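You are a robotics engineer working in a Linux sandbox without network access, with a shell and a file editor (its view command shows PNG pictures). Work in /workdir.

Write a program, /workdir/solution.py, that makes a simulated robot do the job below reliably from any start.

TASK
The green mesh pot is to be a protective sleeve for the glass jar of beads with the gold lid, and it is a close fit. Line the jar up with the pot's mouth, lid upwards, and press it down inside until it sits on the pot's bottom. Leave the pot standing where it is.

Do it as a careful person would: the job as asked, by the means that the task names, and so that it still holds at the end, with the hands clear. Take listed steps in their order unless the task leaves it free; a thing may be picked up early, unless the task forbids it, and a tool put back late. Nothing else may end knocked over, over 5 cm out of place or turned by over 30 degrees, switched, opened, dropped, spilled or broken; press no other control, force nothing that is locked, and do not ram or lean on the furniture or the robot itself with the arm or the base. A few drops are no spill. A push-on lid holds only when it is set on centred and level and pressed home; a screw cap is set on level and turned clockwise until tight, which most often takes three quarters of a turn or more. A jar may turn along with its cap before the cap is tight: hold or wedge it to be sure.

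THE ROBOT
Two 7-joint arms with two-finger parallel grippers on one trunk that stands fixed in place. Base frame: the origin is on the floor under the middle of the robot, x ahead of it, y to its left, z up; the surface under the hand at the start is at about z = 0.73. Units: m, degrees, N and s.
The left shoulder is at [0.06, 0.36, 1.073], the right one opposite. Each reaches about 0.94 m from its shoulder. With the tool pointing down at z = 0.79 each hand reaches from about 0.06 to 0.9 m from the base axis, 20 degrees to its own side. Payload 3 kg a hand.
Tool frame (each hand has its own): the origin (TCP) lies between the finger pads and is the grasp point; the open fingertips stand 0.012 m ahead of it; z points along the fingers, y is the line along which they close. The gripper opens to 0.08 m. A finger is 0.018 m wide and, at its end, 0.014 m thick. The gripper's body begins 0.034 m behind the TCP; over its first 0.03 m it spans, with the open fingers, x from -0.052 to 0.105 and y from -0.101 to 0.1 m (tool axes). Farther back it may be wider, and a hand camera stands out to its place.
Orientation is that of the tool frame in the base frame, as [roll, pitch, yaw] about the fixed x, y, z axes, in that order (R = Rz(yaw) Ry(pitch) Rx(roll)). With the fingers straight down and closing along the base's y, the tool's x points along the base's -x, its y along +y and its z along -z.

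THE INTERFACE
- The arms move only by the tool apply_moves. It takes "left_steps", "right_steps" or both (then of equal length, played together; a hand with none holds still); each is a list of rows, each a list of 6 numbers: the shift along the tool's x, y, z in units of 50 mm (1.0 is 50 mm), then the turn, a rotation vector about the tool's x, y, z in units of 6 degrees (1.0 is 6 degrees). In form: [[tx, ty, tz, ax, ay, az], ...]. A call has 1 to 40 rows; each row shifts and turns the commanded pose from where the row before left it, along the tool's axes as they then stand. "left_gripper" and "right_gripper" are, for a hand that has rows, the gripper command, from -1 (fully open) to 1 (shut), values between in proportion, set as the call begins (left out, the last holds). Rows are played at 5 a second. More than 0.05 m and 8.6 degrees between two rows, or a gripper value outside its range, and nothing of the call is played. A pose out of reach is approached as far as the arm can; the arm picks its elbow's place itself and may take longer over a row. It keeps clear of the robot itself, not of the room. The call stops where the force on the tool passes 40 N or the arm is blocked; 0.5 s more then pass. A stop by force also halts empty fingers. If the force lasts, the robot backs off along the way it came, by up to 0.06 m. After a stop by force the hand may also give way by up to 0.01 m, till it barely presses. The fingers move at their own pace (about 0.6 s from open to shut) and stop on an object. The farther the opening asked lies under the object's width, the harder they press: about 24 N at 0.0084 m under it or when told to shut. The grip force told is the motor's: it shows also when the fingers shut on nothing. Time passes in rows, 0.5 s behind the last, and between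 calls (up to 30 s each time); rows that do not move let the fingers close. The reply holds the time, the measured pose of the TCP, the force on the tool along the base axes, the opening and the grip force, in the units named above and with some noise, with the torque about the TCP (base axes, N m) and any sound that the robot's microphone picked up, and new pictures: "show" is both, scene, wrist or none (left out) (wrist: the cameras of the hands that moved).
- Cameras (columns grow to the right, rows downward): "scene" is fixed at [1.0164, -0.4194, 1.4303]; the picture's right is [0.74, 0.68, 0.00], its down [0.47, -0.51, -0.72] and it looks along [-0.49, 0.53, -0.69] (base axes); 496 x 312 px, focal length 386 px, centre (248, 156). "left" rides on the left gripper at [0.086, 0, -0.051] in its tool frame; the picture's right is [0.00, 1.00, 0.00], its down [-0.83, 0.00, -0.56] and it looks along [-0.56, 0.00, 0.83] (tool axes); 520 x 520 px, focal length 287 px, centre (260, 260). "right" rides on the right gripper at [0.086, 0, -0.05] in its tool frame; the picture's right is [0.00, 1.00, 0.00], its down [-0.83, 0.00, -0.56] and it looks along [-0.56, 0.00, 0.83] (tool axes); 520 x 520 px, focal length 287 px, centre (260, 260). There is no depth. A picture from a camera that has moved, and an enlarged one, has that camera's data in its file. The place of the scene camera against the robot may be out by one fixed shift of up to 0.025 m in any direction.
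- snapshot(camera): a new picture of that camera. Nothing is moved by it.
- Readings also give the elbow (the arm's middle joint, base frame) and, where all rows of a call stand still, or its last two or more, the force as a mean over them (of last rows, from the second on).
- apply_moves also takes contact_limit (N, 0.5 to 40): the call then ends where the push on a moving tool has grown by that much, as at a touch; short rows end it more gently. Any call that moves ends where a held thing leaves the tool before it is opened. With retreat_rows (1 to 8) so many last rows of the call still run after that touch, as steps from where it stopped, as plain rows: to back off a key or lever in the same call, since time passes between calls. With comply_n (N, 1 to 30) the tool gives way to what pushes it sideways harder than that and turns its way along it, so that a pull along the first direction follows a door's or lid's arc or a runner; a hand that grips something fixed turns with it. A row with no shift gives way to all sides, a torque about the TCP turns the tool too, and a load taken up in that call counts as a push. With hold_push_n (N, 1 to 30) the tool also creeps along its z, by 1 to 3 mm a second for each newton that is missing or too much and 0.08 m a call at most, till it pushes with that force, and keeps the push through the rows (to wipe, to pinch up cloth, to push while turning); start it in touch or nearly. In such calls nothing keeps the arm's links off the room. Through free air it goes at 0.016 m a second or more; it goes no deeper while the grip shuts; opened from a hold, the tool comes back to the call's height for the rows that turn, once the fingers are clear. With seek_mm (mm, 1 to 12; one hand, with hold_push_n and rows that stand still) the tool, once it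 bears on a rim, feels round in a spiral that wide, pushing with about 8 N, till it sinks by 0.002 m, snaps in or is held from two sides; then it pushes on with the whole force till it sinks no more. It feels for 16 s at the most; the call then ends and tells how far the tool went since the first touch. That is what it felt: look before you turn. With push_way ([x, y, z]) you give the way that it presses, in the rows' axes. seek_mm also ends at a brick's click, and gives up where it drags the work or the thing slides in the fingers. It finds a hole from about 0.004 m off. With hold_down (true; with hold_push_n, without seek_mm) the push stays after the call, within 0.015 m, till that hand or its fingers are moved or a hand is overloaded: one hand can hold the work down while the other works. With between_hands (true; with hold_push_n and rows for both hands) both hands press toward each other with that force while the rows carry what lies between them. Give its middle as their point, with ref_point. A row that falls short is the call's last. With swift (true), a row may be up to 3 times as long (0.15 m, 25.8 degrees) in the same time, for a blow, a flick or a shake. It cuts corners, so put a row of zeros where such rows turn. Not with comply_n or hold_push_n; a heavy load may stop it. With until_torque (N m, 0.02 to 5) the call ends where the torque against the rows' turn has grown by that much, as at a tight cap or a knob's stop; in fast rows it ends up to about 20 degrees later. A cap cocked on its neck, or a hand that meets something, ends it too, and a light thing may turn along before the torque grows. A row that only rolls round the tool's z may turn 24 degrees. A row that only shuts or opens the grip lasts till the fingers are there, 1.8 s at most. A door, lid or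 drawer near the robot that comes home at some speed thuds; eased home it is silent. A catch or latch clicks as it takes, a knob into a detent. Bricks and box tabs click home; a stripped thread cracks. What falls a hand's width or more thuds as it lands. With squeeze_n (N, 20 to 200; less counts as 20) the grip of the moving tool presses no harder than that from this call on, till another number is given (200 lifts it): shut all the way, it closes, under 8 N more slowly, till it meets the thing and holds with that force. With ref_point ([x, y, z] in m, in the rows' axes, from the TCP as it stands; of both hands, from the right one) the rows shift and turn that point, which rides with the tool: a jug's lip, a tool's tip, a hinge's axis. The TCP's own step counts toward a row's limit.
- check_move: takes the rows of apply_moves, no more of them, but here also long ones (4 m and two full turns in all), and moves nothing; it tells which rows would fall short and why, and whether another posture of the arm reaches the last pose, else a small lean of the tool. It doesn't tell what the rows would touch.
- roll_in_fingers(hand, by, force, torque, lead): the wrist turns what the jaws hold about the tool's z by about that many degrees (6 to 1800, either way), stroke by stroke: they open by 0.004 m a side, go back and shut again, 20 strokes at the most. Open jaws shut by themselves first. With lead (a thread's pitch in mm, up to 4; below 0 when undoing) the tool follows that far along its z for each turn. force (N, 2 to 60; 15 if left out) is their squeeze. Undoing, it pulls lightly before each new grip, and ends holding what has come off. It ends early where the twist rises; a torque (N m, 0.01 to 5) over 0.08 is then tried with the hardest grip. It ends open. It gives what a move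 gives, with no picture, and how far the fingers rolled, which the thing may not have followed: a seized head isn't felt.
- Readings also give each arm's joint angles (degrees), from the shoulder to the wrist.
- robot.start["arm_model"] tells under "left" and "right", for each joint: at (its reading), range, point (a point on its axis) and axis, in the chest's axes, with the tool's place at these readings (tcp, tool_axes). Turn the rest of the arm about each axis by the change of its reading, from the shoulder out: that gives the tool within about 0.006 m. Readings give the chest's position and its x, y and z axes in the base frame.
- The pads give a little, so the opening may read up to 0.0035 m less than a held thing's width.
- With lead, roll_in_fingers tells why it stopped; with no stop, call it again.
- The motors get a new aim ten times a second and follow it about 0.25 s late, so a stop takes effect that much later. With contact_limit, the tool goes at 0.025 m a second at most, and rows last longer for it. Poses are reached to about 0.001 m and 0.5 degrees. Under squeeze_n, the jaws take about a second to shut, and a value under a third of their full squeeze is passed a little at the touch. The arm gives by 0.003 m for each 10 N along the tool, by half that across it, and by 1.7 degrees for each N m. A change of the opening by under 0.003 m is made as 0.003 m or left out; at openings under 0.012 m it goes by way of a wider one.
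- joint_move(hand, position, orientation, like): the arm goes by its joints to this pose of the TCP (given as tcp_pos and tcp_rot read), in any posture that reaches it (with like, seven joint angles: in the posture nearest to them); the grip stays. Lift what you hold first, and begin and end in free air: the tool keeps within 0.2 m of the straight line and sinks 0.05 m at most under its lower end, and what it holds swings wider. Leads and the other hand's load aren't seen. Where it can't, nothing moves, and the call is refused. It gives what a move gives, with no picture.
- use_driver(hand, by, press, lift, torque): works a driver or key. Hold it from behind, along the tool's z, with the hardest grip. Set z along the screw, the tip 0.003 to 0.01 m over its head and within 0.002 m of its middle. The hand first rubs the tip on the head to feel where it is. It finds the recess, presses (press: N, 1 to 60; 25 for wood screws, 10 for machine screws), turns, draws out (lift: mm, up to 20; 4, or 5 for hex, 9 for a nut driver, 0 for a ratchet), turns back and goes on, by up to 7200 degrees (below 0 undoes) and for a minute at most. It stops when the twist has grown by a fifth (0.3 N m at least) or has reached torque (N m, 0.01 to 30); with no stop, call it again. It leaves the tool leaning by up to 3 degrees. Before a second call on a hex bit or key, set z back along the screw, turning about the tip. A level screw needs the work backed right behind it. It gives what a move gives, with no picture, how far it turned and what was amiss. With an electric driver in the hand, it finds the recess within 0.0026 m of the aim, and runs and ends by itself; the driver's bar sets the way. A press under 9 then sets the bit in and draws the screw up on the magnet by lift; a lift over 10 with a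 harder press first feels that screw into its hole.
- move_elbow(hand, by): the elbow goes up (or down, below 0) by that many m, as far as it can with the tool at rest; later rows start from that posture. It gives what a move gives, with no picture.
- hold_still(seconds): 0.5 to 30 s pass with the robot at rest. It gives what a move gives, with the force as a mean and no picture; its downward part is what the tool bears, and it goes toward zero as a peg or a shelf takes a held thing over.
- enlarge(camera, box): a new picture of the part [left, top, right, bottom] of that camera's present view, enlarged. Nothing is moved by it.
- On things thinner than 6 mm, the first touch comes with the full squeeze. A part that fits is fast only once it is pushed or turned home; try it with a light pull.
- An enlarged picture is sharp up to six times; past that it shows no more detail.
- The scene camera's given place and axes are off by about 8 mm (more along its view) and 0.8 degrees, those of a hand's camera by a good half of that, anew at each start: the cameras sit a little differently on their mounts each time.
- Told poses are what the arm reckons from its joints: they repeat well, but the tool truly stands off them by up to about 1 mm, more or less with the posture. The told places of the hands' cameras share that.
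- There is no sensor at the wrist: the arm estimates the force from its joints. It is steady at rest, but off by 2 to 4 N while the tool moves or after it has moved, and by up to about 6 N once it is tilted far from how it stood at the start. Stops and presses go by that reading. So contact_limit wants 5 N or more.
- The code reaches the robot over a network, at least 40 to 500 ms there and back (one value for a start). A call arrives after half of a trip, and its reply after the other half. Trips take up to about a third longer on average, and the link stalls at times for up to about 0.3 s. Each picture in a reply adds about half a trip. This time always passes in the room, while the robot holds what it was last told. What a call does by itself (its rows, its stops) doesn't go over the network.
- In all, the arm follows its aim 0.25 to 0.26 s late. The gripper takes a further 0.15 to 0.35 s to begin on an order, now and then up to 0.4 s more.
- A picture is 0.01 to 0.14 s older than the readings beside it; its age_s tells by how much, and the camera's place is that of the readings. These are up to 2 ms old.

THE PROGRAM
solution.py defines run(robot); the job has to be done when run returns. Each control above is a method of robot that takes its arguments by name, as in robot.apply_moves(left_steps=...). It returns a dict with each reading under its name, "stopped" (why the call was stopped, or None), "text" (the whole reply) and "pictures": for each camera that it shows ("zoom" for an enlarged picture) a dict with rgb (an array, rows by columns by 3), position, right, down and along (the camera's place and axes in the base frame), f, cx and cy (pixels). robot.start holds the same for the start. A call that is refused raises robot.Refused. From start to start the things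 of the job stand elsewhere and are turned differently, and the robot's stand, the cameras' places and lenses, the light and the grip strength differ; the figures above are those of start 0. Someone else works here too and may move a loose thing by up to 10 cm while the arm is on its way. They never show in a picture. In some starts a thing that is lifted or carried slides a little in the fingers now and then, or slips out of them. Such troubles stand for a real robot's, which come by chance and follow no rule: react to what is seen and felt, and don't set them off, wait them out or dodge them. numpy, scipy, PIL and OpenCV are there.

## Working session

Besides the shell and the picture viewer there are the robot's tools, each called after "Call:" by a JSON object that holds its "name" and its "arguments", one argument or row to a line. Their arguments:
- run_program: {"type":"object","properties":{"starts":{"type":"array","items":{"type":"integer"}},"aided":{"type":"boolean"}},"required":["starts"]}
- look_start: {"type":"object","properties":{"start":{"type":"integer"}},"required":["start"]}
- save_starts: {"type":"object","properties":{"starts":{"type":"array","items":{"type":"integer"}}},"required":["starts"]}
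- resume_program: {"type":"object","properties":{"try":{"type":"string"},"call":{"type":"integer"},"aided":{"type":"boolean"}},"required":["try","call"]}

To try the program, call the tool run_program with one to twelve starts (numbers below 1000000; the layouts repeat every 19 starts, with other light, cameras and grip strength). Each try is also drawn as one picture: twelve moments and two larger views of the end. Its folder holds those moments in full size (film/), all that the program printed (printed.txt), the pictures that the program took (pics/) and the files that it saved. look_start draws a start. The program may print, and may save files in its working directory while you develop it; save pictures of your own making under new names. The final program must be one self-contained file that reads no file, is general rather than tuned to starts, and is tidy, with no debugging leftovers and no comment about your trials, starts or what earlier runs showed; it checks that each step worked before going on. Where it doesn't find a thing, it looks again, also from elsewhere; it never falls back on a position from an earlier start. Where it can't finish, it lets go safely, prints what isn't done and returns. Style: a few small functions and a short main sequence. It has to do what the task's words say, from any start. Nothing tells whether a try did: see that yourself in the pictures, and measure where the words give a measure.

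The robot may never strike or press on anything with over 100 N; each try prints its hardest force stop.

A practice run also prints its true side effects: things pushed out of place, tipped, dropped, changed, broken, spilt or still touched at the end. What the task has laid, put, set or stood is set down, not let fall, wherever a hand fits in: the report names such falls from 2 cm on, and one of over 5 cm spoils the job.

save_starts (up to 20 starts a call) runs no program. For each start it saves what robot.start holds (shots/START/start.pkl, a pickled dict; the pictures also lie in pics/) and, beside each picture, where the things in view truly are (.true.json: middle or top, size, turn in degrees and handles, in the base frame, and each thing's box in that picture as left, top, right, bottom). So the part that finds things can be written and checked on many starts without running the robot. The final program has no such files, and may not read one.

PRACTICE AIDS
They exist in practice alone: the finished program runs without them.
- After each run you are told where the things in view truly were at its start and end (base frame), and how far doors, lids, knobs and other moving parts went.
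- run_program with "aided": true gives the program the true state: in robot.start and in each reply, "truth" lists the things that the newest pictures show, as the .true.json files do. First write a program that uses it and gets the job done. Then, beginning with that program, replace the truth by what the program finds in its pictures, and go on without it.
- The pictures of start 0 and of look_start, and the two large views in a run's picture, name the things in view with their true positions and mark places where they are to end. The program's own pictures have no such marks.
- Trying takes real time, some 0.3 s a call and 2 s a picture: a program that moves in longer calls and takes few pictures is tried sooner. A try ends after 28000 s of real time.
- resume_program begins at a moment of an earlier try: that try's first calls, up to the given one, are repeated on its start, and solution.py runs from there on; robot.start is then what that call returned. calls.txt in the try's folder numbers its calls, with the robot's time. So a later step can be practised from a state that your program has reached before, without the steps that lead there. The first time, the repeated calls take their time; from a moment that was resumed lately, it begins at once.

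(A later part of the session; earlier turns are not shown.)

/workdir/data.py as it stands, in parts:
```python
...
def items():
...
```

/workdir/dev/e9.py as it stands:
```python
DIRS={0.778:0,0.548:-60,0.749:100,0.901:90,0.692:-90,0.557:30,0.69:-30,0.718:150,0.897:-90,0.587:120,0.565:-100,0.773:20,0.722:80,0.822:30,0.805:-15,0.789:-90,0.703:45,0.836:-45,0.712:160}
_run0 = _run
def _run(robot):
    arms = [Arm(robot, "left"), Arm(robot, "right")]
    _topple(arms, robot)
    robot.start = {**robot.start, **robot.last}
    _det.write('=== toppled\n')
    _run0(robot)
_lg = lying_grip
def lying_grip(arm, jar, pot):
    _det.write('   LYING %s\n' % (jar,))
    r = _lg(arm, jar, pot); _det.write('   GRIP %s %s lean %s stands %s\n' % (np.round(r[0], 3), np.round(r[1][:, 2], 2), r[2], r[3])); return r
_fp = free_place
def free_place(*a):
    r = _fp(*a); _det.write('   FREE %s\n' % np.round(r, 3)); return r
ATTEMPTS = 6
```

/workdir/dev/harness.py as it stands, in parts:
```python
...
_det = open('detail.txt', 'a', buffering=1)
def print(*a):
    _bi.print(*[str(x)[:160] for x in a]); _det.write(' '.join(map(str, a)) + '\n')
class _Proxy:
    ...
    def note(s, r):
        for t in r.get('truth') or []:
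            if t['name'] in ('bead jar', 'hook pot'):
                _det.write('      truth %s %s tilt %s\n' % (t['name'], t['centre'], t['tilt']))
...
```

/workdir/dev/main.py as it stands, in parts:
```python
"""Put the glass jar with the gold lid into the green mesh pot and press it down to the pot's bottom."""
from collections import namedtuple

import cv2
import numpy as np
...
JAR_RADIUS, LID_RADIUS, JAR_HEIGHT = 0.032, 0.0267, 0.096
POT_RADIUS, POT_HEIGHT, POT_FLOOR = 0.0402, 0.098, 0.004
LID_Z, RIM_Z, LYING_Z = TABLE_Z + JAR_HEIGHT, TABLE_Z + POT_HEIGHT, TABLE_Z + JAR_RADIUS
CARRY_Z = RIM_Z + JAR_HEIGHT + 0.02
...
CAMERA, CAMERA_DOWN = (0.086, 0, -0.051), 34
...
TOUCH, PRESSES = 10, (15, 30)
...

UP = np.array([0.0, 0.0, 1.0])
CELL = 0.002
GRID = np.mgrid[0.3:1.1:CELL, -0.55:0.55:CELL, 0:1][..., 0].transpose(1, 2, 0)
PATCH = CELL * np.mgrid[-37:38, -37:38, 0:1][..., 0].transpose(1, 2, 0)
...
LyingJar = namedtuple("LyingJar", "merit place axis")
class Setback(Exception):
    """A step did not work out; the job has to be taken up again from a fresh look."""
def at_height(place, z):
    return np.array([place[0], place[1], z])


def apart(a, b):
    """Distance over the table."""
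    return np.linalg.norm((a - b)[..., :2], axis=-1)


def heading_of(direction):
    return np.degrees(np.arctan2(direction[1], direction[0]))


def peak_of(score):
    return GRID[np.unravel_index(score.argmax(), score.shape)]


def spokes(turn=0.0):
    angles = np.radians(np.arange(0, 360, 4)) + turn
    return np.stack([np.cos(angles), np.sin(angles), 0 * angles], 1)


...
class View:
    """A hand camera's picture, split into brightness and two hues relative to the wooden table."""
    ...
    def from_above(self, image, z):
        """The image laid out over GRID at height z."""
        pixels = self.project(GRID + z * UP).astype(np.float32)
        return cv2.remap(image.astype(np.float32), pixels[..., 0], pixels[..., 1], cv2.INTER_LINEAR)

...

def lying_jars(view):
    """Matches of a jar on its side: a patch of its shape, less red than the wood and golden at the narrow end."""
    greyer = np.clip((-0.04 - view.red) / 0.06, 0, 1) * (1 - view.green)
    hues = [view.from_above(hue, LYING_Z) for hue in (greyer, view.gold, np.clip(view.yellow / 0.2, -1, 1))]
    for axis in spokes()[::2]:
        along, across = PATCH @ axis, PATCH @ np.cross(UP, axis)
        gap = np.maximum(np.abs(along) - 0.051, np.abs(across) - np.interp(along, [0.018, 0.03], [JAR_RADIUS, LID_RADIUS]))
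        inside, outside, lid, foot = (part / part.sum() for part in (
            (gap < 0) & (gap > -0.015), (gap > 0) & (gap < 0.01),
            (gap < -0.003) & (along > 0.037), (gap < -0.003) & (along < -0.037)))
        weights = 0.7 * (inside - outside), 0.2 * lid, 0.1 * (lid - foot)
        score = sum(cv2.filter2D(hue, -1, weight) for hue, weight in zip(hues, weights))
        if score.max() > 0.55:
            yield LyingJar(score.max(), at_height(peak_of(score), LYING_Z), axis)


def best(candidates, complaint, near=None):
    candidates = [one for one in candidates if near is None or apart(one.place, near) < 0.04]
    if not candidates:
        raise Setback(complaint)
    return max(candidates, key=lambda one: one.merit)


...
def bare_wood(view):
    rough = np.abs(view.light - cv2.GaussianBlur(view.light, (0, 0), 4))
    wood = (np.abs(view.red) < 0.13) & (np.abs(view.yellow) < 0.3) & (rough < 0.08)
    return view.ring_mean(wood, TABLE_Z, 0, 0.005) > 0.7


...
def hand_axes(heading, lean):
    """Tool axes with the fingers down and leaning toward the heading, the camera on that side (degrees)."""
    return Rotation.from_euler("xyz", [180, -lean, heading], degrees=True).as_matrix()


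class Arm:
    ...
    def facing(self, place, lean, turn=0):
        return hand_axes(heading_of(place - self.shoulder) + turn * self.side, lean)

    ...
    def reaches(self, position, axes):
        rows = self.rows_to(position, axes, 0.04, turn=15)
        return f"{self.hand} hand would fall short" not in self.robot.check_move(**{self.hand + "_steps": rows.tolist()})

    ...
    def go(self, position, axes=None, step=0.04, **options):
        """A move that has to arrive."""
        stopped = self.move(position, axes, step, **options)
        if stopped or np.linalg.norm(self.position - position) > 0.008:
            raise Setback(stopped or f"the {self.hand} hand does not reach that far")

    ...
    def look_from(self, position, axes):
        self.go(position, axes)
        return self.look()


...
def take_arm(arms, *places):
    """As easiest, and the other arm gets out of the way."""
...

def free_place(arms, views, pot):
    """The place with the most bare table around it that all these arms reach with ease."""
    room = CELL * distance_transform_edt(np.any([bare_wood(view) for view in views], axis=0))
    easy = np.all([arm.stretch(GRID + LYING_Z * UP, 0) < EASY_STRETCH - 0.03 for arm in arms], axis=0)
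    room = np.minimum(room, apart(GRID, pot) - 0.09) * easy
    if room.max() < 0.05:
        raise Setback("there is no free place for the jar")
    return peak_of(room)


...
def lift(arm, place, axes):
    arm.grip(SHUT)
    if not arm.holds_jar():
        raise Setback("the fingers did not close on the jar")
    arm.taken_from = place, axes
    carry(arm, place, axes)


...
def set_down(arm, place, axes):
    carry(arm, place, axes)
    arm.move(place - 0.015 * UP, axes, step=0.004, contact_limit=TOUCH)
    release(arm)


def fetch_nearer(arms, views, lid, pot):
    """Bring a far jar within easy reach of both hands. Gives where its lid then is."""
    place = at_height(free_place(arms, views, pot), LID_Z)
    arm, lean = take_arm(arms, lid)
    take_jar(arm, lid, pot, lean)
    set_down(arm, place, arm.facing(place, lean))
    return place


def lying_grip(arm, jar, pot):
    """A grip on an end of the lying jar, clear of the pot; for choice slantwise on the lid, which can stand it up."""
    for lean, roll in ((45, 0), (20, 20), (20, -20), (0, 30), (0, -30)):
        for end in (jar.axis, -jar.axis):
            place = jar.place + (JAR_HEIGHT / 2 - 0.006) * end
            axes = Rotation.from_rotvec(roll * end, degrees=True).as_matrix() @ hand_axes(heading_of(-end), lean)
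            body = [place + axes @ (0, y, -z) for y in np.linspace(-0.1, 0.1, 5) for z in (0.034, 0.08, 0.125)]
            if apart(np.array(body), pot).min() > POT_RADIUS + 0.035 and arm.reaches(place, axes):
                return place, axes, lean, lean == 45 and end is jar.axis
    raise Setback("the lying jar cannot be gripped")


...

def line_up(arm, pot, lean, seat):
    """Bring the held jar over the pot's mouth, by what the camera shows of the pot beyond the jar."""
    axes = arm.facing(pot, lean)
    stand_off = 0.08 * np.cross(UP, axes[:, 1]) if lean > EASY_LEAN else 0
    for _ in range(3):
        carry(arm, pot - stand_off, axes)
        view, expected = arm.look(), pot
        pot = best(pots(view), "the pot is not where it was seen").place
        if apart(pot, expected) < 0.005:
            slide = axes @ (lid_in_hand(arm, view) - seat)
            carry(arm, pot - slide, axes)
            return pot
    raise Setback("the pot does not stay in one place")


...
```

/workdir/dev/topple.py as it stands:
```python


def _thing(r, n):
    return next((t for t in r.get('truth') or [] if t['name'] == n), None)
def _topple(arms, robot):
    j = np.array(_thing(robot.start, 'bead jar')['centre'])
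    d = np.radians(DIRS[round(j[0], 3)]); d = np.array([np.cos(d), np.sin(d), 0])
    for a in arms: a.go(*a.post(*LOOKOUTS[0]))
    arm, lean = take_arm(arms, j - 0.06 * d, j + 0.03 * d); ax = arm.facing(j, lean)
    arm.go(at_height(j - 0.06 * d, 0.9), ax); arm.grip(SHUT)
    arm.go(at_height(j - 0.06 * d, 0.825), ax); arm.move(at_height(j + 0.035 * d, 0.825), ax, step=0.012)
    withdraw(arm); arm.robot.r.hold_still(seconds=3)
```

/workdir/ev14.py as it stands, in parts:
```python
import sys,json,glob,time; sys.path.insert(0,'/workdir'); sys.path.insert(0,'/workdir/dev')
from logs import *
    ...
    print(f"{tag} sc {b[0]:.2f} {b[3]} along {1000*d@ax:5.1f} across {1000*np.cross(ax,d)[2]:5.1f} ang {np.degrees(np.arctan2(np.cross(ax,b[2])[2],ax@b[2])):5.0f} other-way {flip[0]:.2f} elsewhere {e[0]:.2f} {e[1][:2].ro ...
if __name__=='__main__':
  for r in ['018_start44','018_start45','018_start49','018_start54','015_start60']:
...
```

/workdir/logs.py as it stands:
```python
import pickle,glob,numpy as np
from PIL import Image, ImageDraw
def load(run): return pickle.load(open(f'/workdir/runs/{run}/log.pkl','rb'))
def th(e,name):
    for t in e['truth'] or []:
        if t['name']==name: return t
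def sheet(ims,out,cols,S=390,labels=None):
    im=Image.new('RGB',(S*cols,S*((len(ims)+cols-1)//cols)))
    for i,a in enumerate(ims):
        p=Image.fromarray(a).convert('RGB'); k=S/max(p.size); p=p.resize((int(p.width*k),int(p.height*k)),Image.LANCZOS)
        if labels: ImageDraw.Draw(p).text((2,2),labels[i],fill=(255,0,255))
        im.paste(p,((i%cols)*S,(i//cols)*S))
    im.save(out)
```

View /workdir/runs/020_start61/film.png

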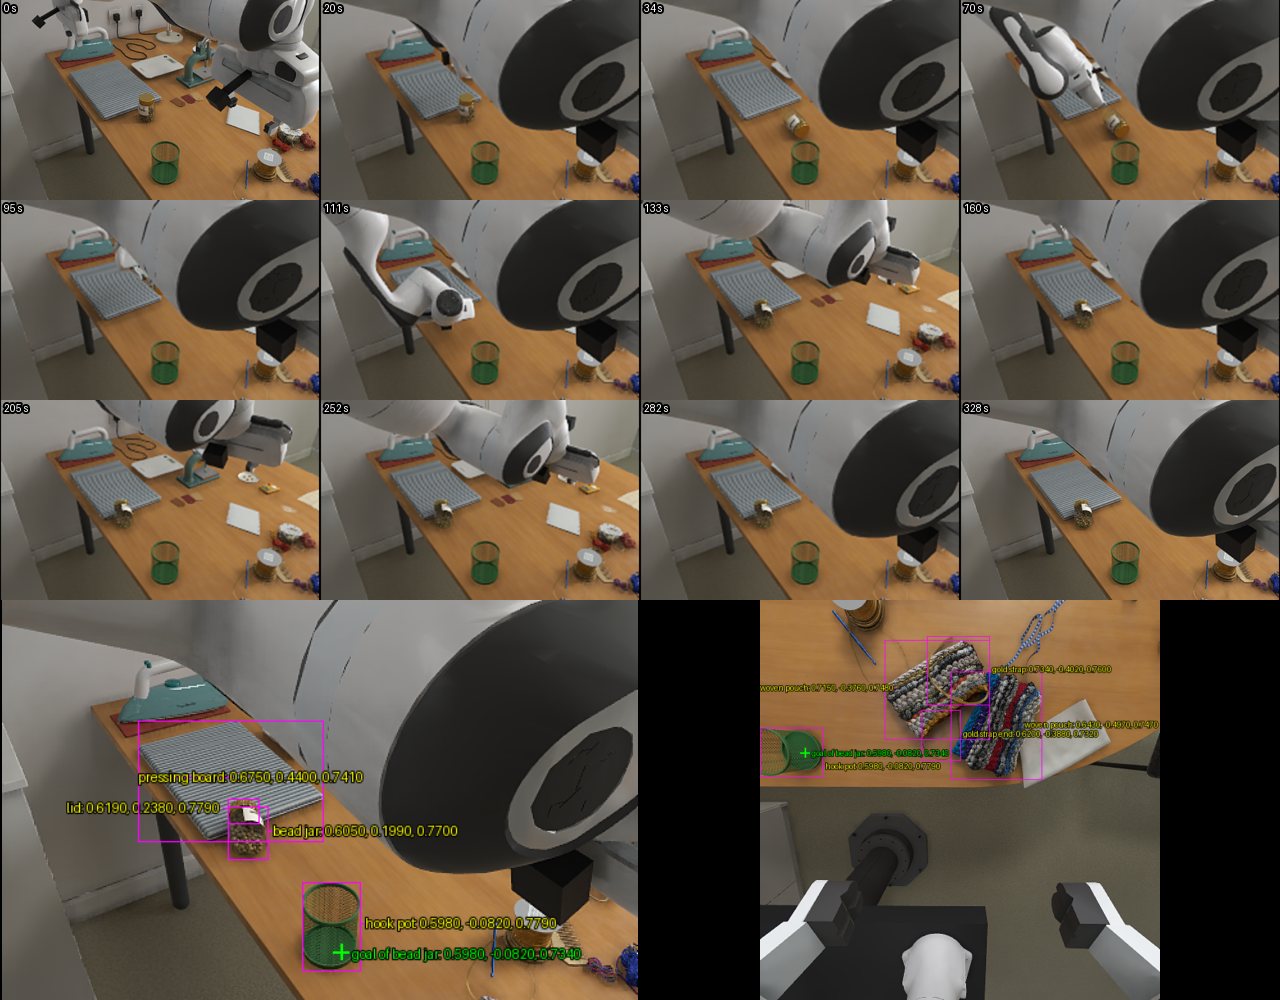

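```bash
cd /workdir && cat > ev15.py <<'E'
import sys,json,glob,time,os; sys.path.insert(0,'/workdir'); sys.path.insert(0,'/workdir/dev')
from logs import *
import main as M, cv2
from main import *
def cases():
    for d in sorted(glob.glob('runs/018_*')+glob.glob('runs/02[0-9]_*')+['runs/015_start60']):
        if not os.path.exists(d+'/log.pkl'): continue
        L=load(d[5:]); n=0; J=None; seen={}
        for i,e in enumerate(L):
            if d[5:8]=='018' and i>5: break
            j=th(e,'bead jar')
            if not j or j['tilt']<70: continue
            ls=[th(q,'lid') for q in L if th(q,'lid') and th(q,'bead jar') and np.linalg.norm(np.subtract(th(q,'bead jar')['centre'],j['centre']))<0.002]
            if not ls: continue
            key=(tuple(np.round(j['centre'],2)),tuple(np.round(e['p'],2)))
            if key in seen: continue
            seen[key]=1
            yield f"{d[5:8]}_{d[14:]} {i} {e['cam'][0]} {'O' if e['p'][2]<1 else 'L'}",View(e['pic'],e['R'],np.zeros(3)),np.array(j['centre']),np.array(ls[0]['centre'])
    for f in sorted(glob.glob('runs/019_start204/pics/*t.json'))[8:14]:
        p=json.load(open(f)); p={k:np.array(v) if isinstance(v,list) else v for k,v in p.items()}; p['rgb']=np.array(Image.open(f[:-4]+'png').convert('RGB'))
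        j=np.array([0.87,0.208,0.762]); a=np.radians(-19)
        yield '204 '+f[-14:-5],View(p,np.eye(3),np.zeros(3)),j,j+0.043*np.array([np.cos(a),np.sin(a),0])
def zones(axis):
    P=PATCH[1::2,1::2]
    along, across = P @ axis, P @ np.cross(UP, axis)
    gap = np.maximum(np.abs(along) - 0.051, np.abs(across) - np.interp(along, [0.018, 0.03], [JAR_RADIUS, LID_RADIUS]))
    return [p/p.sum() for p in ((gap < 0) & (gap > -0.015), (gap > 0) & (gap < 0.01),(gap < -0.003) & (along > 0.037), (gap < -0.003) & (along < -0.037),(gap<0)&(along<-0.005))]
if __name__=='__main__':
    out=[]
    for tag,v,j,l in cases():
        greyer=np.clip((-0.04 - v.red) / 0.06, 0, 1)
        H=[greyer,greyer*(1-v.green),greyer*np.clip((v.red+0.45)/0.1,0,1)*np.clip((v.yellow+0.4)/0.1,0,1),v.gold,np.clip(v.yellow/0.2,-1,1)]
        out.append((tag,[cv2.resize(v.from_above(h,LYING_Z),None,fx=.5,fy=.5,interpolation=cv2.INTER_AREA).astype(np.float16) for h in H],j,l))
    pickle.dump(out,open('/tmp/ly.pkl','wb')); print(len(out))
E
timeout 550 python ev15.py; cat > ev16.py <<'E'
from ev15 import *
D=pickle.load(open('/tmp/ly.pkl','rb')); G=GRID[::2,::2]+[0.001,0.001,0]; A=spokes()[::3]; Z=[zones(a) for a in A]
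def variants(z):
    i,o,l,f,b=z
    return {'cur':{1:0.7*(i-o),3:0.2*l,4:0.1*(l-f)},
            'mix':{0:0.4*(i-o),2:0.3*b+0.2*l-0.5*o,4:0.1*(l-f)},
            'mixg':{0:0.4*(i-o),3:0.3*b+0.2*l-0.5*o,4:0.1*(l-f)}}
for tag,H,j,l in D:
    H=[h.astype(np.float32) for h in H]; ax=at_height(l-j,0); ax/=np.linalg.norm(ax); line=tag.ljust(16)
    for n in variants(Z[0]):
        S=np.array([sum(cv2.filter2D(H[c],-1,k) for c,k in variants(z)[n].items()) for z in Z])
        near=apart(G,j)<0.025; good=near&(A@ax>0.94)[:,None,None]
        e=np.where(apart(G,j)>0.06,S,-1); k=np.unravel_index(e.argmax(),e.shape)
        line+=f" | {n} {S[good].max():.2f} flip {S[(apart(G,j)<0.06)&(A@ax<0.8)[:,None,None]].max():.2f} else {e.max():.2f} {G[k[1:]][0]:.2f},{G[k[1:]][1]:5.2f}"
    print(line,flush=True)
E
timeout 500 python ev16.py
```

```text
66
015_60 6 l L     | cur 0.70 flip 0.54 else 0.44 0.61,-0.15 | mix 0.70 flip 0.46 else 0.42 0.56,-0.13 | mixg 0.55 flip 0.39 else 0.35 0.61,-0.15
015_60 7 r L     | cur 0.64 flip 0.61 else 0.42 0.81, 0.24 | mix 0.63 flip 0.49 else 0.39 0.57,-0.43 | mixg 0.50 flip 0.41 else 0.32 0.98, 0.15
015_60 8 l L     | cur 0.00 flip 0.05 else 0.39 0.55,-0.11 | mix 0.00 flip 0.05 else 0.42 0.54,-0.11 | mixg 0.00 flip 0.05 else 0.29 0.55,-0.11
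015_60 9 r L     | cur 0.00 flip 0.00 else 0.44 0.66,-0.43 | mix 0.00 flip 0.00 else 0.42 0.68,-0.09 | mixg 0.00 flip 0.00 else 0.37 0.68,-0.09
015_60 10 l L    | cur 0.59 flip 0.50 else 0.39 0.55,-0.19 | mix 0.57 flip 0.43 else 0.41 0.54,-0.19 | mixg 0.49 flip 0.37 else 0.30 0.62,-0.14
015_60 11 r L    | cur 0.40 flip 0.54 else 0.46 1.09,-0.19 | mix 0.48 flip 0.49 else 0.50 1.10,-0.19 | mixg 0.36 flip 0.38 else 0.34 0.69,-0.07
018_44 0 l L     | cur 0.66 flip 0.55 else 0.45 0.82,-0.28 | mix 0.65 flip 0.49 else 0.41 0.45,-0.16 | mixg 0.56 flip 0.40 else 0.32 0.82,-0.27
018_44 1 r L     | cur 0.71 flip 0.63 else 0.45 0.93,-0.55 | mix 0.67 flip 0.47 else 0.44 0.62,-0.03 | mixg 0.55 flip 0.40 else 0.32 0.62,-0.03
018_44 2 l L     | cur 0.64 flip 0.68 else 0.40 1.00,-0.20 | mix 0.64 flip 0.62 else 0.44 0.49,-0.11 | mixg 0.54 flip 0.50 else 0.32 0.64,-0.05
018_44 3 r L     | cur 0.71 flip 0.61 else 0.42 0.60,-0.05 | mix 0.65 flip 0.43 else 0.49 0.45,-0.27 | mixg 0.55 flip 0.37 else 0.39 0.60,-0.05
018_44 4 l O     | cur 0.67 flip 0.58 else 0.42 0.62, 0.28 | mix 0.67 flip 0.48 else 0.47 0.85, 0.03 | mixg 0.56 flip 0.39 else 0.27 0.69, 0.05
018_44 5 l O     | cur 0.65 flip 0.63 else 0.39 0.79,-0.08 | mix 0.62 flip 0.50 else 0.41 0.85, 0.03 | mixg 0.52 flip 0.44 else 0.27 0.54, 0.02
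018_45 0 l L     | cur 0.73 flip 0.49 else 0.45 0.72,-0.26 | mix 0.70 flip 0.43 else 0.41 0.48,-0.17 | mixg 0.63 flip 0.34 else 0.34 0.59,-0.05
018_45 1 r L     | cur 0.72 flip 0.55 else 0.45 1.04,-0.13 | mix 0.72 flip 0.48 else 0.38 1.04,-0.13 | mixg 0.62 flip 0.39 else 0.32 0.55,-0.03
018_45 2 l L     | cur 0.78 flip 0.53 else 0.50 0.54,-0.11 | mix 0.75 flip 0.45 else 0.46 0.50,-0.12 | mixg 0.67 flip 0.38 else 0.39 0.54,-0.11
018_45 3 r L     | cur 0.73 flip 0.56 else 0.37 0.67,-0.28 | mix 0.71 flip 0.47 else 0.48 0.48, 0.11 | mixg 0.61 flip 0.39 else 0.32 0.73, 0.09
018_45 4 l O     | cur 0.78 flip 0.51 else 0.45 0.72, 0.24 | mix 0.75 flip 0.45 else 0.44 0.86, 0.01 | mixg 0.63 flip 0.36 else 0.37 0.60,-0.03
018_45 5 l O     | cur 0.75 flip 0.49 else 0.43 0.60,-0.03 | mix 0.74 flip 0.43 else 0.45 0.86, 0.02 | mixg 0.61 flip 0.36 else 0.33 0.61,-0.03
018_49 0 l L     | cur 0.77 flip 0.58 else 0.45 0.83,-0.23 | mix 0.81 flip 0.64 else 0.41 0.43,-0.15 | mixg 0.68 flip 0.47 else 0.33 0.81,-0.23
018_49 1 r L     | cur 0.71 flip 0.44 else 0.45 1.00,-0.12 | mix 0.69 flip 0.45 else 0.40 1.01,-0.14 | mixg 0.63 flip 0.37 else 0.32 1.00,-0.12
018_49 2 l L     | cur 0.79 flip 0.50 else 0.46 0.83, 0.48 | mix 0.83 flip 0.54 else 0.48 0.45, 0.27 | mixg 0.69 flip 0.38 else 0.32 1.00,-0.13
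018_49 3 r L     | cur 0.75 flip 0.46 else 0.43 1.00,-0.12 | mix 0.74 flip 0.45 else 0.48 0.46,-0.30 | mixg 0.69 flip 0.37 else 0.31 1.00,-0.12
018_49 4 r O     | cur 0.72 flip 0.41 else 0.44 0.66,-0.23 | mix 0.67 flip 0.40 else 0.39 0.87,-0.13 | mixg 0.62 flip 0.31 else 0.32 0.52,-0.02
018_49 5 r O     | cur 0.68 flip 0.37 else 0.50 0.65,-0.26 | mix 0.63 flip 0.38 else 0.42 0.54,-0.04 | mixg 0.60 flip 0.30 else 0.37 0.54,-0.04
018_54 0 l L     | cur 0.68 flip 0.54 else 0.45 0.55,-0.19 | mix 0.71 flip 0.63 else 0.45 0.55,-0.19 | mixg 0.61 flip 0.45 else 0.31 0.55,-0.19
018_54 1 r L     | cur 0.67 flip 0.48 else 0.44 1.00,-0.02 | mix 0.71 flip 0.51 else 0.43 1.09,-0.18 | mixg 0.61 flip 0.37 else 0.31 1.00,-0.02
018_54 2 l L     | cur 0.66 flip 0.55 else 0.44 0.91,-0.27 | mix 0.71 flip 0.64 else 0.41 0.53,-0.13 | mixg 0.60 flip 0.45 else 0.30 0.91,-0.27
018_54 3 r L     | cur 0.68 flip 0.50 else 0.41 0.80, 0.25 | mix 0.71 flip 0.51 else 0.42 0.53, 0.09 | mixg 0.61 flip 0.36 else 0.29 1.08,-0.17
018_54 4 l O     | cur 0.73 flip 0.46 else 0.38 0.66, 0.12 | mix 0.71 flip 0.47 else 0.46 0.53,-0.07 | mixg 0.63 flip 0.37 else 0.31 0.66, 0.11
018_54 5 l O     | cur 0.71 flip 0.45 else 0.38 0.65, 0.25 | mix 0.71 flip 0.50 else 0.49 0.53,-0.06 | mixg 0.61 flip 0.35 else 0.25 0.65, 0.25
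020_57 0 l L     | cur 0.64 flip 0.43 else 0.49 0.87,-0.27 | mix 0.67 flip 0.48 else 0.41 0.48,-0.17 | mixg 0.55 flip 0.33 else 0.31 0.87,-0.27
020_57 1 r L     | cur 0.64 flip 0.45 else 0.43 0.76, 0.26 | mix 0.57 flip 0.41 else 0.41 0.79,-0.10 | mixg 0.50 flip 0.35 else 0.31 0.75,-0.11
020_57 2 l O     | cur 0.74 flip 0.54 else 0.50 0.76, 0.34 | mix 0.77 flip 0.52 else 0.39 0.99, 0.09 | mixg 0.64 flip 0.38 else 0.35 0.76, 0.34
020_57 3 l L     | cur 0.63 flip 0.60 else 0.45 0.35,-0.04 | mix 0.70 flip 0.64 else 0.48 0.48,-0.11 | mixg 0.51 flip 0.46 else 0.40 0.36,-0.07
020_57 4 r L     | cur 0.69 flip 0.50 else 0.40 0.87,-0.25 | mix 0.70 flip 0.50 else 0.48 0.51,-0.42 | mixg 0.59 flip 0.37 else 0.32 0.99, 0.26
020_57 5 l O     | cur 0.66 flip 0.61 else 0.44 0.50, 0.05 | mix 0.71 flip 0.62 else 0.46 0.81, 0.07 | mixg 0.56 flip 0.47 else 0.34 0.51, 0.05
020_59 0 l L     | cur 0.65 flip 0.41 else 0.40 0.77,-0.31 | mix 0.59 flip 0.38 else 0.41 0.55,-0.17 | mixg 0.56 flip 0.34 else 0.28 0.77,-0.31
020_59 1 r L     | cur 0.58 flip 0.59 else 0.52 0.73, 0.24 | mix 0.61 flip 0.54 else 0.42 0.73, 0.24 | mixg 0.46 flip 0.41 else 0.42 0.73, 0.24
020_59 2 l O     | cur 0.73 flip 0.50 else 0.41 0.57, 0.05 | mix 0.68 flip 0.48 else 0.44 0.87, 0.06 | mixg 0.62 flip 0.38 else 0.31 0.74, 0.21
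020_59 3 l L     | cur 0.66 flip 0.60 else 0.43 0.91,-0.27 | mix 0.66 flip 0.60 else 0.41 0.54,-0.14 | mixg 0.55 flip 0.48 else 0.34 0.36,-0.07
020_59 4 r L     | cur 0.71 flip 0.49 else 0.36 0.81, 0.26 | mix 0.72 flip 0.44 else 0.40 0.55, 0.12 | mixg 0.58 flip 0.35 else 0.32 0.80,-0.06
020_59 5 l O     | cur 0.65 flip 0.59 else 0.48 0.62, 0.29 | mix 0.63 flip 0.52 else 0.44 0.82, 0.02 | mixg 0.56 flip 0.44 else 0.37 0.79,-0.05
020_61 0 l L     | cur 0.67 flip 0.55 else 0.44 0.52,-0.10 | mix 0.70 flip 0.57 else 0.40 0.50,-0.17 | mixg 0.53 flip 0.40 else 0.34 0.52,-0.10
020_61 1 r L     | cur 0.72 flip 0.61 else 0.44 0.78, 0.27 | mix 0.68 flip 0.62 else 0.37 0.57,-0.05 | mixg 0.59 flip 0.48 else 0.30 0.69, 0.16
020_61 2 l O     | cur 0.68 flip 0.57 else 0.45 0.62, 0.31 | mix 0.73 flip 0.55 else 0.49 0.82, 0.04 | mixg 0.58 flip 0.42 else 0.32 0.62, 0.31
020_61 3 l L     | cur 0.51 flip 0.47 else 0.47 0.51,-0.11 | mix 0.58 flip 0.51 else 0.48 0.51,-0.11 | mixg 0.48 flip 0.39 else 0.36 0.51,-0.11
020_61 4 r L     | cur 0.20 flip 0.27 else 0.42 0.55,-0.01 | mix 0.24 flip 0.31 else 0.44 0.56,-0.07 | mixg 0.18 flip 0.25 else 0.32 0.56,-0.07
020_61 5 l L     | cur 0.52 flip 0.55 else 0.50 0.52,-0.10 | mix 0.58 flip 0.61 else 0.52 0.52,-0.10 | mixg 0.49 flip 0.47 else 0.37 0.52,-0.10
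020_61 6 r L     | cur 0.05 flip 0.14 else 0.43 0.60,-0.44 | mix 0.06 flip 0.14 else 0.42 0.94,-0.32 | mixg 0.05 flip 0.11 else 0.34 0.59,-0.08
020_61 7 l O     | cur 0.52 flip 0.48 else 0.45 0.50, 0.36 | mix 0.58 flip 0.52 else 0.47 0.74, 0.12 | mixg 0.50 flip 0.41 else 0.36 0.50, 0.36
020_61 8 l L     | cur 0.45 flip 0.52 else 0.44 0.52,-0.09 | mix 0.53 flip 0.58 else 0.39 0.49,-0.17 | mixg 0.42 flip 0.44 else 0.34 0.52,-0.09
020_61 9 r L     | cur 0.41 flip 0.50 else 0.44 0.78, 0.27 | mix 0.47 flip 0.43 else 0.37 0.57,-0.05 | mixg 0.36 flip 0.33 else 0.29 0.57,-0.05
020_61 14 l O    | cur 0.53 flip 0.49 else 0.44 0.50, 0.36 | mix 0.58 flip 0.51 else 0.46 0.51, 0.09 | mixg 0.50 flip 0.42 else 0.35 0.50, 0.36
020_63 0 l L     | cur 0.73 flip 0.49 else 0.46 1.04, 0.28 | mix 0.77 flip 0.52 else 0.41 0.45,-0.13 | mixg 0.66 flip 0.37 else 0.34 0.81,-0.27
020_63 1 r L     | cur 0.70 flip 0.57 else 0.45 0.70, 0.26 | mix 0.75 flip 0.56 else 0.41 0.63,-0.03 | mixg 0.64 flip 0.43 else 0.30 0.62,-0.03
020_63 2 l O     | cur 0.71 flip 0.53 else 0.52 0.58,-0.07 | mix 0.76 flip 0.52 else 0.42 0.60,-0.08 | mixg 0.62 flip 0.37 else 0.40 0.58,-0.07
020_63 3 l L     | cur 0.76 flip 0.55 else 0.43 0.96, 0.43 | mix 0.79 flip 0.55 else 0.50 0.44,-0.09 | mixg 0.69 flip 0.43 else 0.32 0.63,-0.05
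020_63 4 r L     | cur 0.74 flip 0.57 else 0.41 0.60,-0.06 | mix 0.78 flip 0.59 else 0.49 0.45,-0.29 | mixg 0.67 flip 0.45 else 0.34 0.59,-0.05
020_63 6 l L     | cur 0.30 flip 0.38 else 0.38 0.45,-0.07 | mix 0.43 flip 0.42 else 0.41 0.44,-0.07 | mixg 0.35 flip 0.35 else 0.31 0.94, 0.32
020_63 7 r L     | cur 0.19 flip 0.26 else 0.42 0.56,-0.44 | mix 0.22 flip 0.26 else 0.43 0.94,-0.31 | mixg 0.18 flip 0.21 else 0.36 0.62,-0.06
204 /038_left    | cur 0.34 flip 0.70 else 0.44 0.90,-0.27 | mix 0.30 flip 0.70 else 0.41 0.55,-0.12 | mixg 0.22 flip 0.58 else 0.32 0.36,-0.07
204 041_right    | cur 0.30 flip 0.63 else 0.46 1.03, 0.00 | mix 0.35 flip 0.65 else 0.46 0.53, 0.08 | mixg 0.20 flip 0.47 else 0.36 1.00,-0.06
204 /052_left    | cur 0.36 flip 0.65 else 0.41 0.92, 0.42 | mix 0.34 flip 0.63 else 0.40 0.54,-0.09 | mixg 0.27 flip 0.53 else 0.27 0.92, 0.42
204 056_right    | cur 0.00 flip 0.00 else 0.43 0.65,-0.43 | mix 0.00 flip 0.00 else 0.41 0.55, 0.10 | mixg 0.00 flip 0.00 else 0.29 0.65,-0.43
204 /067_left    | cur 0.35 flip 0.69 else 0.41 0.76,-0.30 | mix 0.32 flip 0.68 else 0.41 0.55,-0.17 | mixg 0.23 flip 0.55 else 0.28 0.76,-0.30
204 071_right    | cur 0.30 flip 0.60 else 0.49 1.00,-0.05 | mix 0.33 flip 0.63 else 0.37 0.87,-0.09 | mixg 0.19 flip 0.46 else 0.42 1.01,-0.05
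```

```bash
cd /workdir && python - <<'E'
s=open('/workdir/dev/main.py').read()
def rep(a,b):
    global s
    assert s.count(a)==1,(s.count(a),a)
    s=s.replace(a,b)
a=s.index("def lying_jars("); b=s.index("def best(")
s=s[:a]+'''def lying_jar_zones(axis):
    """Averaging masks over PATCH for a jar on its side: inside and outside its outline, its lid, beads and foot."""
    along, across = PATCH @ axis, np.abs(PATCH @ np.cross(UP, axis))
    gap = np.maximum(np.abs(along) - 0.051, across - np.interp(along, [0.018, 0.03], [JAR_RADIUS, LID_RADIUS]))
    zones = ((gap < 0) & (gap > -0.015), (gap > 0) & (gap < 0.01), (gap < -0.003) & (along > 0.037),
             (gap < 0) & (along < -0.005), (gap < -0.003) & (along < -0.037))
    return (zone / zone.sum() for zone in zones)


def lying_jars(view):
    """A jar on its side is less red than the wood, golden at lid and beads, and yellowest at the lid."""
    hues = np.clip((-0.04 - view.red) / 0.06, 0, 1), view.gold, np.clip(view.yellow / 0.2, -1, 1)
    hues = [view.from_above(hue, LYING_Z) for hue in hues]
    for axis in spokes()[::2]:
        inside, outside, lid, beads, foot = lying_jar_zones(axis)
        weights = 0.4 * (inside - outside), 0.2 * lid + 0.3 * beads - 0.5 * outside, 0.1 * (lid - foot)
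        score = sum(cv2.filter2D(hue, -1, weight) for hue, weight in zip(hues, weights))
        if score.max() > 0.45:
            yield LyingJar(score.max(), at_height(peak_of(score), LYING_Z), axis)


'''+s[b:]
rep('''def free_place(arms, views, pot):
    """The place with the most bare table around it that all these arms reach with ease."""
    room = CELL * distance_transform_edt(np.any([bare_wood(view) for view in views], axis=0))
''','''def free_place(arms, views, jar, pot):
    """The place for the jar with the most bare table around it that all these arms reach with ease."""
    bare = np.any([bare_wood(view) for view in views], axis=0) | (apart(GRID, jar) < 0.06)
''')
rep("room = np.minimum(room, apart(GRID, pot) - 0.09) * easy","room = np.minimum(CELL * distance_transform_edt(bare), apart(GRID, pot) - 0.09) * easy")
rep("free_place(arms, views, pot), LID_Z","free_place(arms, views, lid, pot), LID_Z")
a=s.index("def lying_grip("); b=s.index("def line_up(")
s=s[:a]+'''def lying_grip(middle, end, lean, roll=0):
    """The hand's pose on a lying jar: upright over its middle, or leaning in from the end that lies that way."""
    axes = Rotation.from_rotvec(roll * end, degrees=True).as_matrix() @ hand_axes(heading_of(-end), lean)
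    return middle + (0.04 * end if lean else 0) - 0.003 * axes[:, 2], axes


def has_room(arm, pose, pot):
    """Whether the hand keeps clear of the pot in this pose, and the arm reaches it."""
    place, axes = pose
    body = np.array([place + axes @ (0, y, -z) for y in np.linspace(-0.1, 0.1, 5) for z in (0.034, 0.08, 0.125)])
    return apart(body, pot).min() > POT_RADIUS + 0.035 and arm.reaches(place, axes)


def plan_righting(arm, jar, free, pot):
    """Poses to take the jar and to leave it at the free place: standing, or lying so that it can be stood up next."""
    for (lean, roll), end in product(LYING_GRIPS, (1, -1)):
        take = lying_grip(jar.place, end * jar.axis, lean, roll)
        if not has_room(arm, take, pot):
            continue
        for turn in (180, 135, 225, 90, 270):
            axis = arm.facing(free, 0, turn)[:, 0]
            if (lean, end) == (RIGHTING_LEAN, 1):
                poses = [(at_height(free, LID_Z), hand_axes(heading_of(axis), lean - 90))]
            else:
                poses = [lying_grip(free, end * axis, lean), lying_grip(free, axis, RIGHTING_LEAN)]
            if all(has_room(arm, pose, pot) for pose in poses):
                return take, poses[0]
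    raise Setback("the hand has no room to take the lying jar")


def right_jar(arms, views, pot):
    """Stand a jar up that lies on its side; where it lies badly for that, lay it down in a better place."""
    jar = best((one for view in views for one in lying_jars(view)), "the jar is not to be seen")
    arm, _ = take_arm(arms, jar.place)
    free = at_height(free_place([arm], views, jar.place, pot), LYING_Z)
    axes = arm.facing(jar.place, CAMERA_DOWN)
    view = arm.look_from(jar.place + 0.2 * UP - axes @ CAMERA, axes)
    jar = best(lying_jars(view), "the jar is not where it was seen", near=jar.place)
    (place, axes), leave = plan_righting(arm, jar, free, pot)
    arm.go(at_height(arm.position, CARRY_Z))
    arm.go(at_height(place - 0.05 * axes[:, 2], CARRY_Z), axes)
    arm.go(place - 0.05 * axes[:, 2], axes, step=0.01, contact_limit=TOUCH)
    arm.go(place, axes, step=0.005, contact_limit=TOUCH)
    lift(arm, place, axes)
    set_down(arm, *leave)


'''+s[b:]
rep("from collections import namedtuple\n","from collections import namedtuple\nfrom itertools import product\n")
rep('''
UP = np.array''','''
# Lean along a lying jar and roll round it, by choice; only the first, on the lid, lets the hand stand it up.
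RIGHTING_LEAN = 45
LYING_GRIPS = [(RIGHTING_LEAN, 0), (0, 0), (20, 0), (20, 20), (20, -20), (0, 30), (0, -30)]

UP = np.array''')
open('/workdir/dev/main.py','w').write(s)
e=open('/workdir/dev/e9.py').read()
a=e.index("_lg = "); b=e.index("_fp = ")
e=e[:a]+'''_pr = plan_righting
def plan_righting(arm, jar, free, pot):
    _det.write('   LYING %.2f %s %s\\n' % (jar.merit, jar.place, np.round(jar.axis, 2)))
    r = _pr(arm, jar, free, pot); _det.write('   PLAN %s\\n' % [(np.round(p, 3).tolist(), np.round(a[:, 2], 2).tolist()) for p, a in r]); return r
'''+e[b:]
open('/workdir/dev/e9.py','w').write(e)
E
cat dev/main.py dev/harness.py dev/topple.py dev/e9.py > solution.py
```

```text
(no output)
```

Call:
{"name": "run_program", "arguments": {
  "starts": [61,63,58,62,65,70],
  "aided": true
}}

```text
start 61: the program ran to its end; ended at 427 s after 171 calls; force stops 0; side effects: none; picture: runs/021_start61/film.png
truly, at the start (base frame, m): bead jar middle [0.692, 0.177, 0.776], turned -104.0 degrees; hook pot middle [0.598, -0.082, 0.779], turned -15.0 degrees; lid middle [0.692, 0.177, 0.819], turned -104.0 degrees; woven pouch middle [0.715, -0.376, 0.748]; gold strap middle [0.734, -0.402, 0.76]; gold strap end middle [0.62, -0.388, 0.732]; pressing board middle [0.675, 0.44, 0.741], turned -90.0 degrees; gold ribbon middle [0.777, -0.258, 0.731]; woven pouch middle [0.643, -0.497, 0.747]; ribbon spool middle [0.856, -0.243, 0.765], turned 32.0 degrees; crochet hook middle [0.81, -0.216, 0.732], turned -90.0 degrees; rainbow yarn hank middle [0.907, -0.333, 0.737], turned -90.0 degrees
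truly, at the end (base frame, m): bead jar middle [0.598, -0.083, 0.78], turned 47.0 degrees; hook pot middle [0.599, -0.082, 0.779], turned -15.0 degrees; woven pouch middle [0.643, -0.497, 0.747]; gold strap end middle [0.62, -0.388, 0.732]; pressing board middle [0.675, 0.44, 0.741], turned -90.0 degrees; gold strap middle [0.734, -0.402, 0.76]; woven pouch middle [0.715, -0.376, 0.748]
truly, parts that move: eyelet press ram slides from 0 (shut) to 22 (open) mm: -0 at the start, -0 to -0 on the way, -0 at the end; eyelet press lever turns from 0 (shut) to 40 (open) degrees: -0 at the start, -0 to -0 on the way, -0 at the end
Setback: stopped in row 4 (left hand): the held thing left the tool; the commanded pose is now the measured one.
Setback: the jar had fallen over.
Setback: stopped in row 5 (left hand): the held thing left the tool; the commanded pose is now the measured one.
Setback: stopped in row 8 (left hand): the held thing left the tool; the commanded pose is now the measured one.
Done: the jar sits on the pot's bottom, lid upwards.

start 63: the program ran to its end; ended at 359 s after 149 calls; force stops 0; side effects: none; picture: runs/021_start63/film.png
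truly, at the start (base frame, m): bead jar middle [0.69, 0.04, 0.776], turned 27.0 degrees; hook pot middle [0.637, -0.064, 0.779], turned 84.0 degrees; lid middle [0.69, 0.04, 0.819], turned 27.0 degrees; gold strap end middle [0.57, -0.388, 0.732]; woven pouch middle [0.665, -0.376, 0.748]; gold ribbon middle [0.727, -0.258, 0.731]; gold strap middle [0.684, -0.402, 0.76]; crochet hook middle [0.76, -0.217, 0.732], turned -90.0 degrees; pressing board middle [0.625, 0.44, 0.741], turned -90.0 degrees; ribbon spool middle [0.806, -0.243, 0.765], turned 32.0 degrees; woven pouch middle [0.593, -0.497, 0.747]; leather tag middle [0.805, 0.194, 0.731], turned -82.0 degrees; weaving comb middle [0.876, -0.248, 0.732], turned -90.0 degrees
truly, at the end (base frame, m): bead jar middle [0.636, -0.064, 0.78], turned 8.0 degrees; hook pot middle [0.637, -0.064, 0.779], turned 84.0 degrees; woven pouch middle [0.593, -0.497, 0.747]; gold strap middle [0.684, -0.402, 0.76]; pressing board middle [0.625, 0.44, 0.741], turned -90.0 degrees; gold strap end middle [0.57, -0.388, 0.732]; woven pouch middle [0.665, -0.376, 0.748]
truly, parts that move: eyelet press lever turns from 0 (shut) to 40 (open) degrees: -0 at the start, -0 to -0 on the way, -0 at the end; eyelet press ram slides from 0 (shut) to 22 (open) mm: -0 at the start, -0 to -0 on the way, -0 at the end
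Setback: the jar had fallen over.
Setback: the jar had fallen over.
Setback: the jar had fallen over.
Done: the jar sits on the pot's bottom, lid upwards.

start 58: the program ran to its end; ended at 181 s after 83 calls; force stops 0; side effects: none; picture: runs/021_start58/film.png
truly, at the start (base frame, m): bead jar middle [0.548, -0.128, 0.776], turned 82.0 degrees; hook pot middle [0.65, -0.026, 0.779], turned -91.0 degrees; lid middle [0.548, -0.128, 0.819], turned 82.0 degrees; gold strap end middle [0.57, -0.388, 0.732]; woven pouch middle [0.665, -0.376, 0.748]; leather tag middle [0.805, 0.194, 0.731], turned -82.0 degrees; gold strap middle [0.684, -0.402, 0.76]; woven pouch middle [0.593, -0.497, 0.747]; pressing board middle [0.625, 0.44, 0.741], turned -90.0 degrees; gold ribbon middle [0.727, -0.258, 0.731]; leather tag middle [0.857, 0.19, 0.731], turned -91.0 degrees
truly, at the end (base frame, m): bead jar middle [0.649, -0.025, 0.78], turned -138.0 degrees; hook pot middle [0.65, -0.027, 0.779], turned -91.0 degrees; woven pouch middle [0.593, -0.497, 0.747]; gold strap middle [0.684, -0.402, 0.76]; pressing board middle [0.625, 0.44, 0.741], turned -90.0 degrees; gold strap end middle [0.57, -0.388, 0.732]; woven pouch middle [0.665, -0.376, 0.748]
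truly, parts that move: eyelet press lever turns from 0 (shut) to 40 (open) degrees: -0 at the start, -0 to -0 on the way, -0 at the end; eyelet press ram slides from 0 (shut) to 22 (open) mm: -0 at the start, -0 to -0 on the way, -0 at the end
Setback: the jar had fallen over.
Done: the jar sits on the pot's bottom, lid upwards.

start 62: the program ran to its end; ended at 295 s after 107 calls; force stops 0; side effects: bead jar was not pressed home; picture: runs/021_start62/film.png
truly, at the start (base frame, m): bead jar middle [0.557, 0.069, 0.776], turned 31.0 degrees; hook pot middle [0.764, -0.055, 0.779], turned 138.0 degrees; lid middle [0.557, 0.069, 0.819], turned 31.0 degrees; leather tag middle [0.805, 0.244, 0.731], turned -82.0 degrees; gold strap end middle [0.57, -0.338, 0.732]; woven pouch middle [0.665, -0.326, 0.748]; gold strap middle [0.684, -0.352, 0.76]; leather tag middle [0.857, 0.24, 0.731], turned -91.0 degrees; gold ribbon middle [0.727, -0.208, 0.731]; woven pouch middle [0.593, -0.447, 0.747]; pressing board middle [0.625, 0.49, 0.741], turned -90.0 degrees; leather tag middle [0.899, 0.236, 0.731], turned -100.0 degrees; crochet hook middle [0.76, -0.167, 0.732], turned -90.0 degrees; ribbon spool middle [0.806, -0.193, 0.765], turned 32.0 degrees
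truly, at the end (base frame, m): bead jar middle [0.616, 0.117, 0.762], turned -52.0 degrees; hook pot middle [0.764, -0.055, 0.779], turned 138.0 degrees; woven pouch middle [0.593, -0.447, 0.747]; gold strap middle [0.684, -0.352, 0.76]; pressing board middle [0.625, 0.49, 0.741], turned -90.0 degrees; gold strap end middle [0.57, -0.338, 0.732]; woven pouch middle [0.665, -0.326, 0.748]; dotted lining middle [0.565, -0.578, 0.733], its own corners [[0.467, -0.512, 0.733], [0.568, -0.69, 0.734], [0.653, -0.621, 0.736], [0.573, -0.489, 0.746]], 100% lying open
truly, parts that move: eyelet press ram slides from 0 (shut) to 22 (open) mm: -0 at the start, -0 to -0 on the way, -0 at the end
Setback: the jar is not where it was seen.
Setback: the jar is not where it was seen.
Setback: the jar is not where it was seen.
Setback: the jar is not where it was seen.
Setback: the jar is not where it was seen.
Setback: the jar is not where it was seen.
Not done: the jar is not seated in the pot.

start 65: the program ran to its end; ended at 333 s after 175 calls; force stops 0; side effects: none; picture: runs/021_start65/film.png
truly, at the start (base frame, m): bead jar middle [0.897, 0.155, 0.776], turned -112.0 degrees; hook pot middle [0.646, 0.095, 0.779], turned 18.0 degrees; gold ribbon middle [0.827, -0.208, 0.731]; woven pouch middle [0.765, -0.326, 0.748]; gold strap end middle [0.67, -0.338, 0.732]; crochet hook middle [0.86, -0.166, 0.732], turned -90.0 degrees; gold strap middle [0.784, -0.352, 0.76]; ribbon spool middle [0.906, -0.193, 0.765], turned 32.0 degrees; woven pouch middle [0.693, -0.447, 0.747]; weaving comb middle [0.976, -0.198, 0.732], turned -90.0 degrees; lid middle [0.897, 0.155, 0.819], turned -112.0 degrees; rainbow yarn hank middle [0.957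, -0.283, 0.737], turned -90.0 degrees; pressing board middle [0.725, 0.49, 0.741], turned -90.0 degrees
truly, at the end (base frame, m): bead jar middle [0.889, 0.08, 0.762], turned 173.0 degrees; hook pot middle [0.646, 0.095, 0.779], turned 18.0 degrees; woven pouch middle [0.693, -0.447, 0.747]; gold strap end middle [0.67, -0.338, 0.732]; pressing board middle [0.725, 0.49, 0.741], turned -90.0 degrees
truly, parts that move: eyelet press ram slides from 0 (shut) to 22 (open) mm: -0 at the start, -0 to -0 on the way, -0 at the end; eyelet press lever turns from 0 (shut) to 40 (open) degrees: -0 at the start, -0 to -0 on the way, -0 at the end
Setback: stopped in row 10 (left hand): the force on the tool changed by as much as was asked; the commanded pose now lies on the row's line, as far along as th
Setback: stopped in row 11 (left hand): the force on the tool changed by as much as was asked; the commanded pose now lies on the row's line, as far along as th
Setback: the jar is not to be seen.
Setback: stopped in row 10 (left hand): the force on the tool changed by as much as was asked; the commanded pose now lies on the row's line, as far along as th
Setback: stopped in row 11 (left hand): the force on the tool changed by as much as was asked; the commanded pose now lies on the row's line, as far along as th
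Setback: the jar is not to be seen.
Not done: the jar is not seated in the pot.

start 70: the program ran to its end; ended at 294 s after 139 calls; force stops 0; side effects: none; picture: runs/021_start70/film.png
truly, at the start (base frame, m): bead jar middle [0.822, -0.004, 0.776], turned -130.0 degrees; hook pot middle [0.563, -0.183, 0.779], turned -103.0 degrees; woven pouch middle [0.643, -0.447, 0.747]; gold strap end middle [0.62, -0.338, 0.732]; gold strap middle [0.734, -0.352, 0.76]; lid middle [0.822, -0.004, 0.819], turned -130.0 degrees; woven pouch middle [0.715, -0.326, 0.748]; leather tag middle [0.855, 0.244, 0.731], turned -82.0 degrees; dotted lining middle [0.615, -0.578, 0.733], its own corners [[0.517, -0.512, 0.733], [0.618, -0.69, 0.734], [0.703, -0.621, 0.736], [0.623, -0.489, 0.746]], 100% lying open; gold ribbon middle [0.777, -0.208, 0.731]; flowered ribbon end middle [0.801, -0.517, 0.734]; leather tag middle [0.907, 0.24, 0.731], turned -91.0 degrees; pressing board middle [0.675, 0.49, 0.741], turned -90.0 degrees
truly, at the end (base frame, m): bead jar middle [0.561, -0.181, 0.78], turned 152.0 degrees; hook pot middle [0.563, -0.183, 0.779], turned -103.0 degrees; lid middle [0.561, -0.181, 0.823], turned 152.0 degrees; woven pouch middle [0.643, -0.447, 0.747]; gold strap end middle [0.62, -0.338, 0.732]; pressing board middle [0.675, 0.49, 0.741], turned -90.0 degrees; gold strap middle [0.734, -0.352, 0.76]; woven pouch middle [0.715, -0.326, 0.748]
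Setback: the jar had fallen over.
Setback: the jar had fallen over.
Setback: the jar is not to be seen.
Done: the jar sits on the pot's bottom, lid upwards.
```

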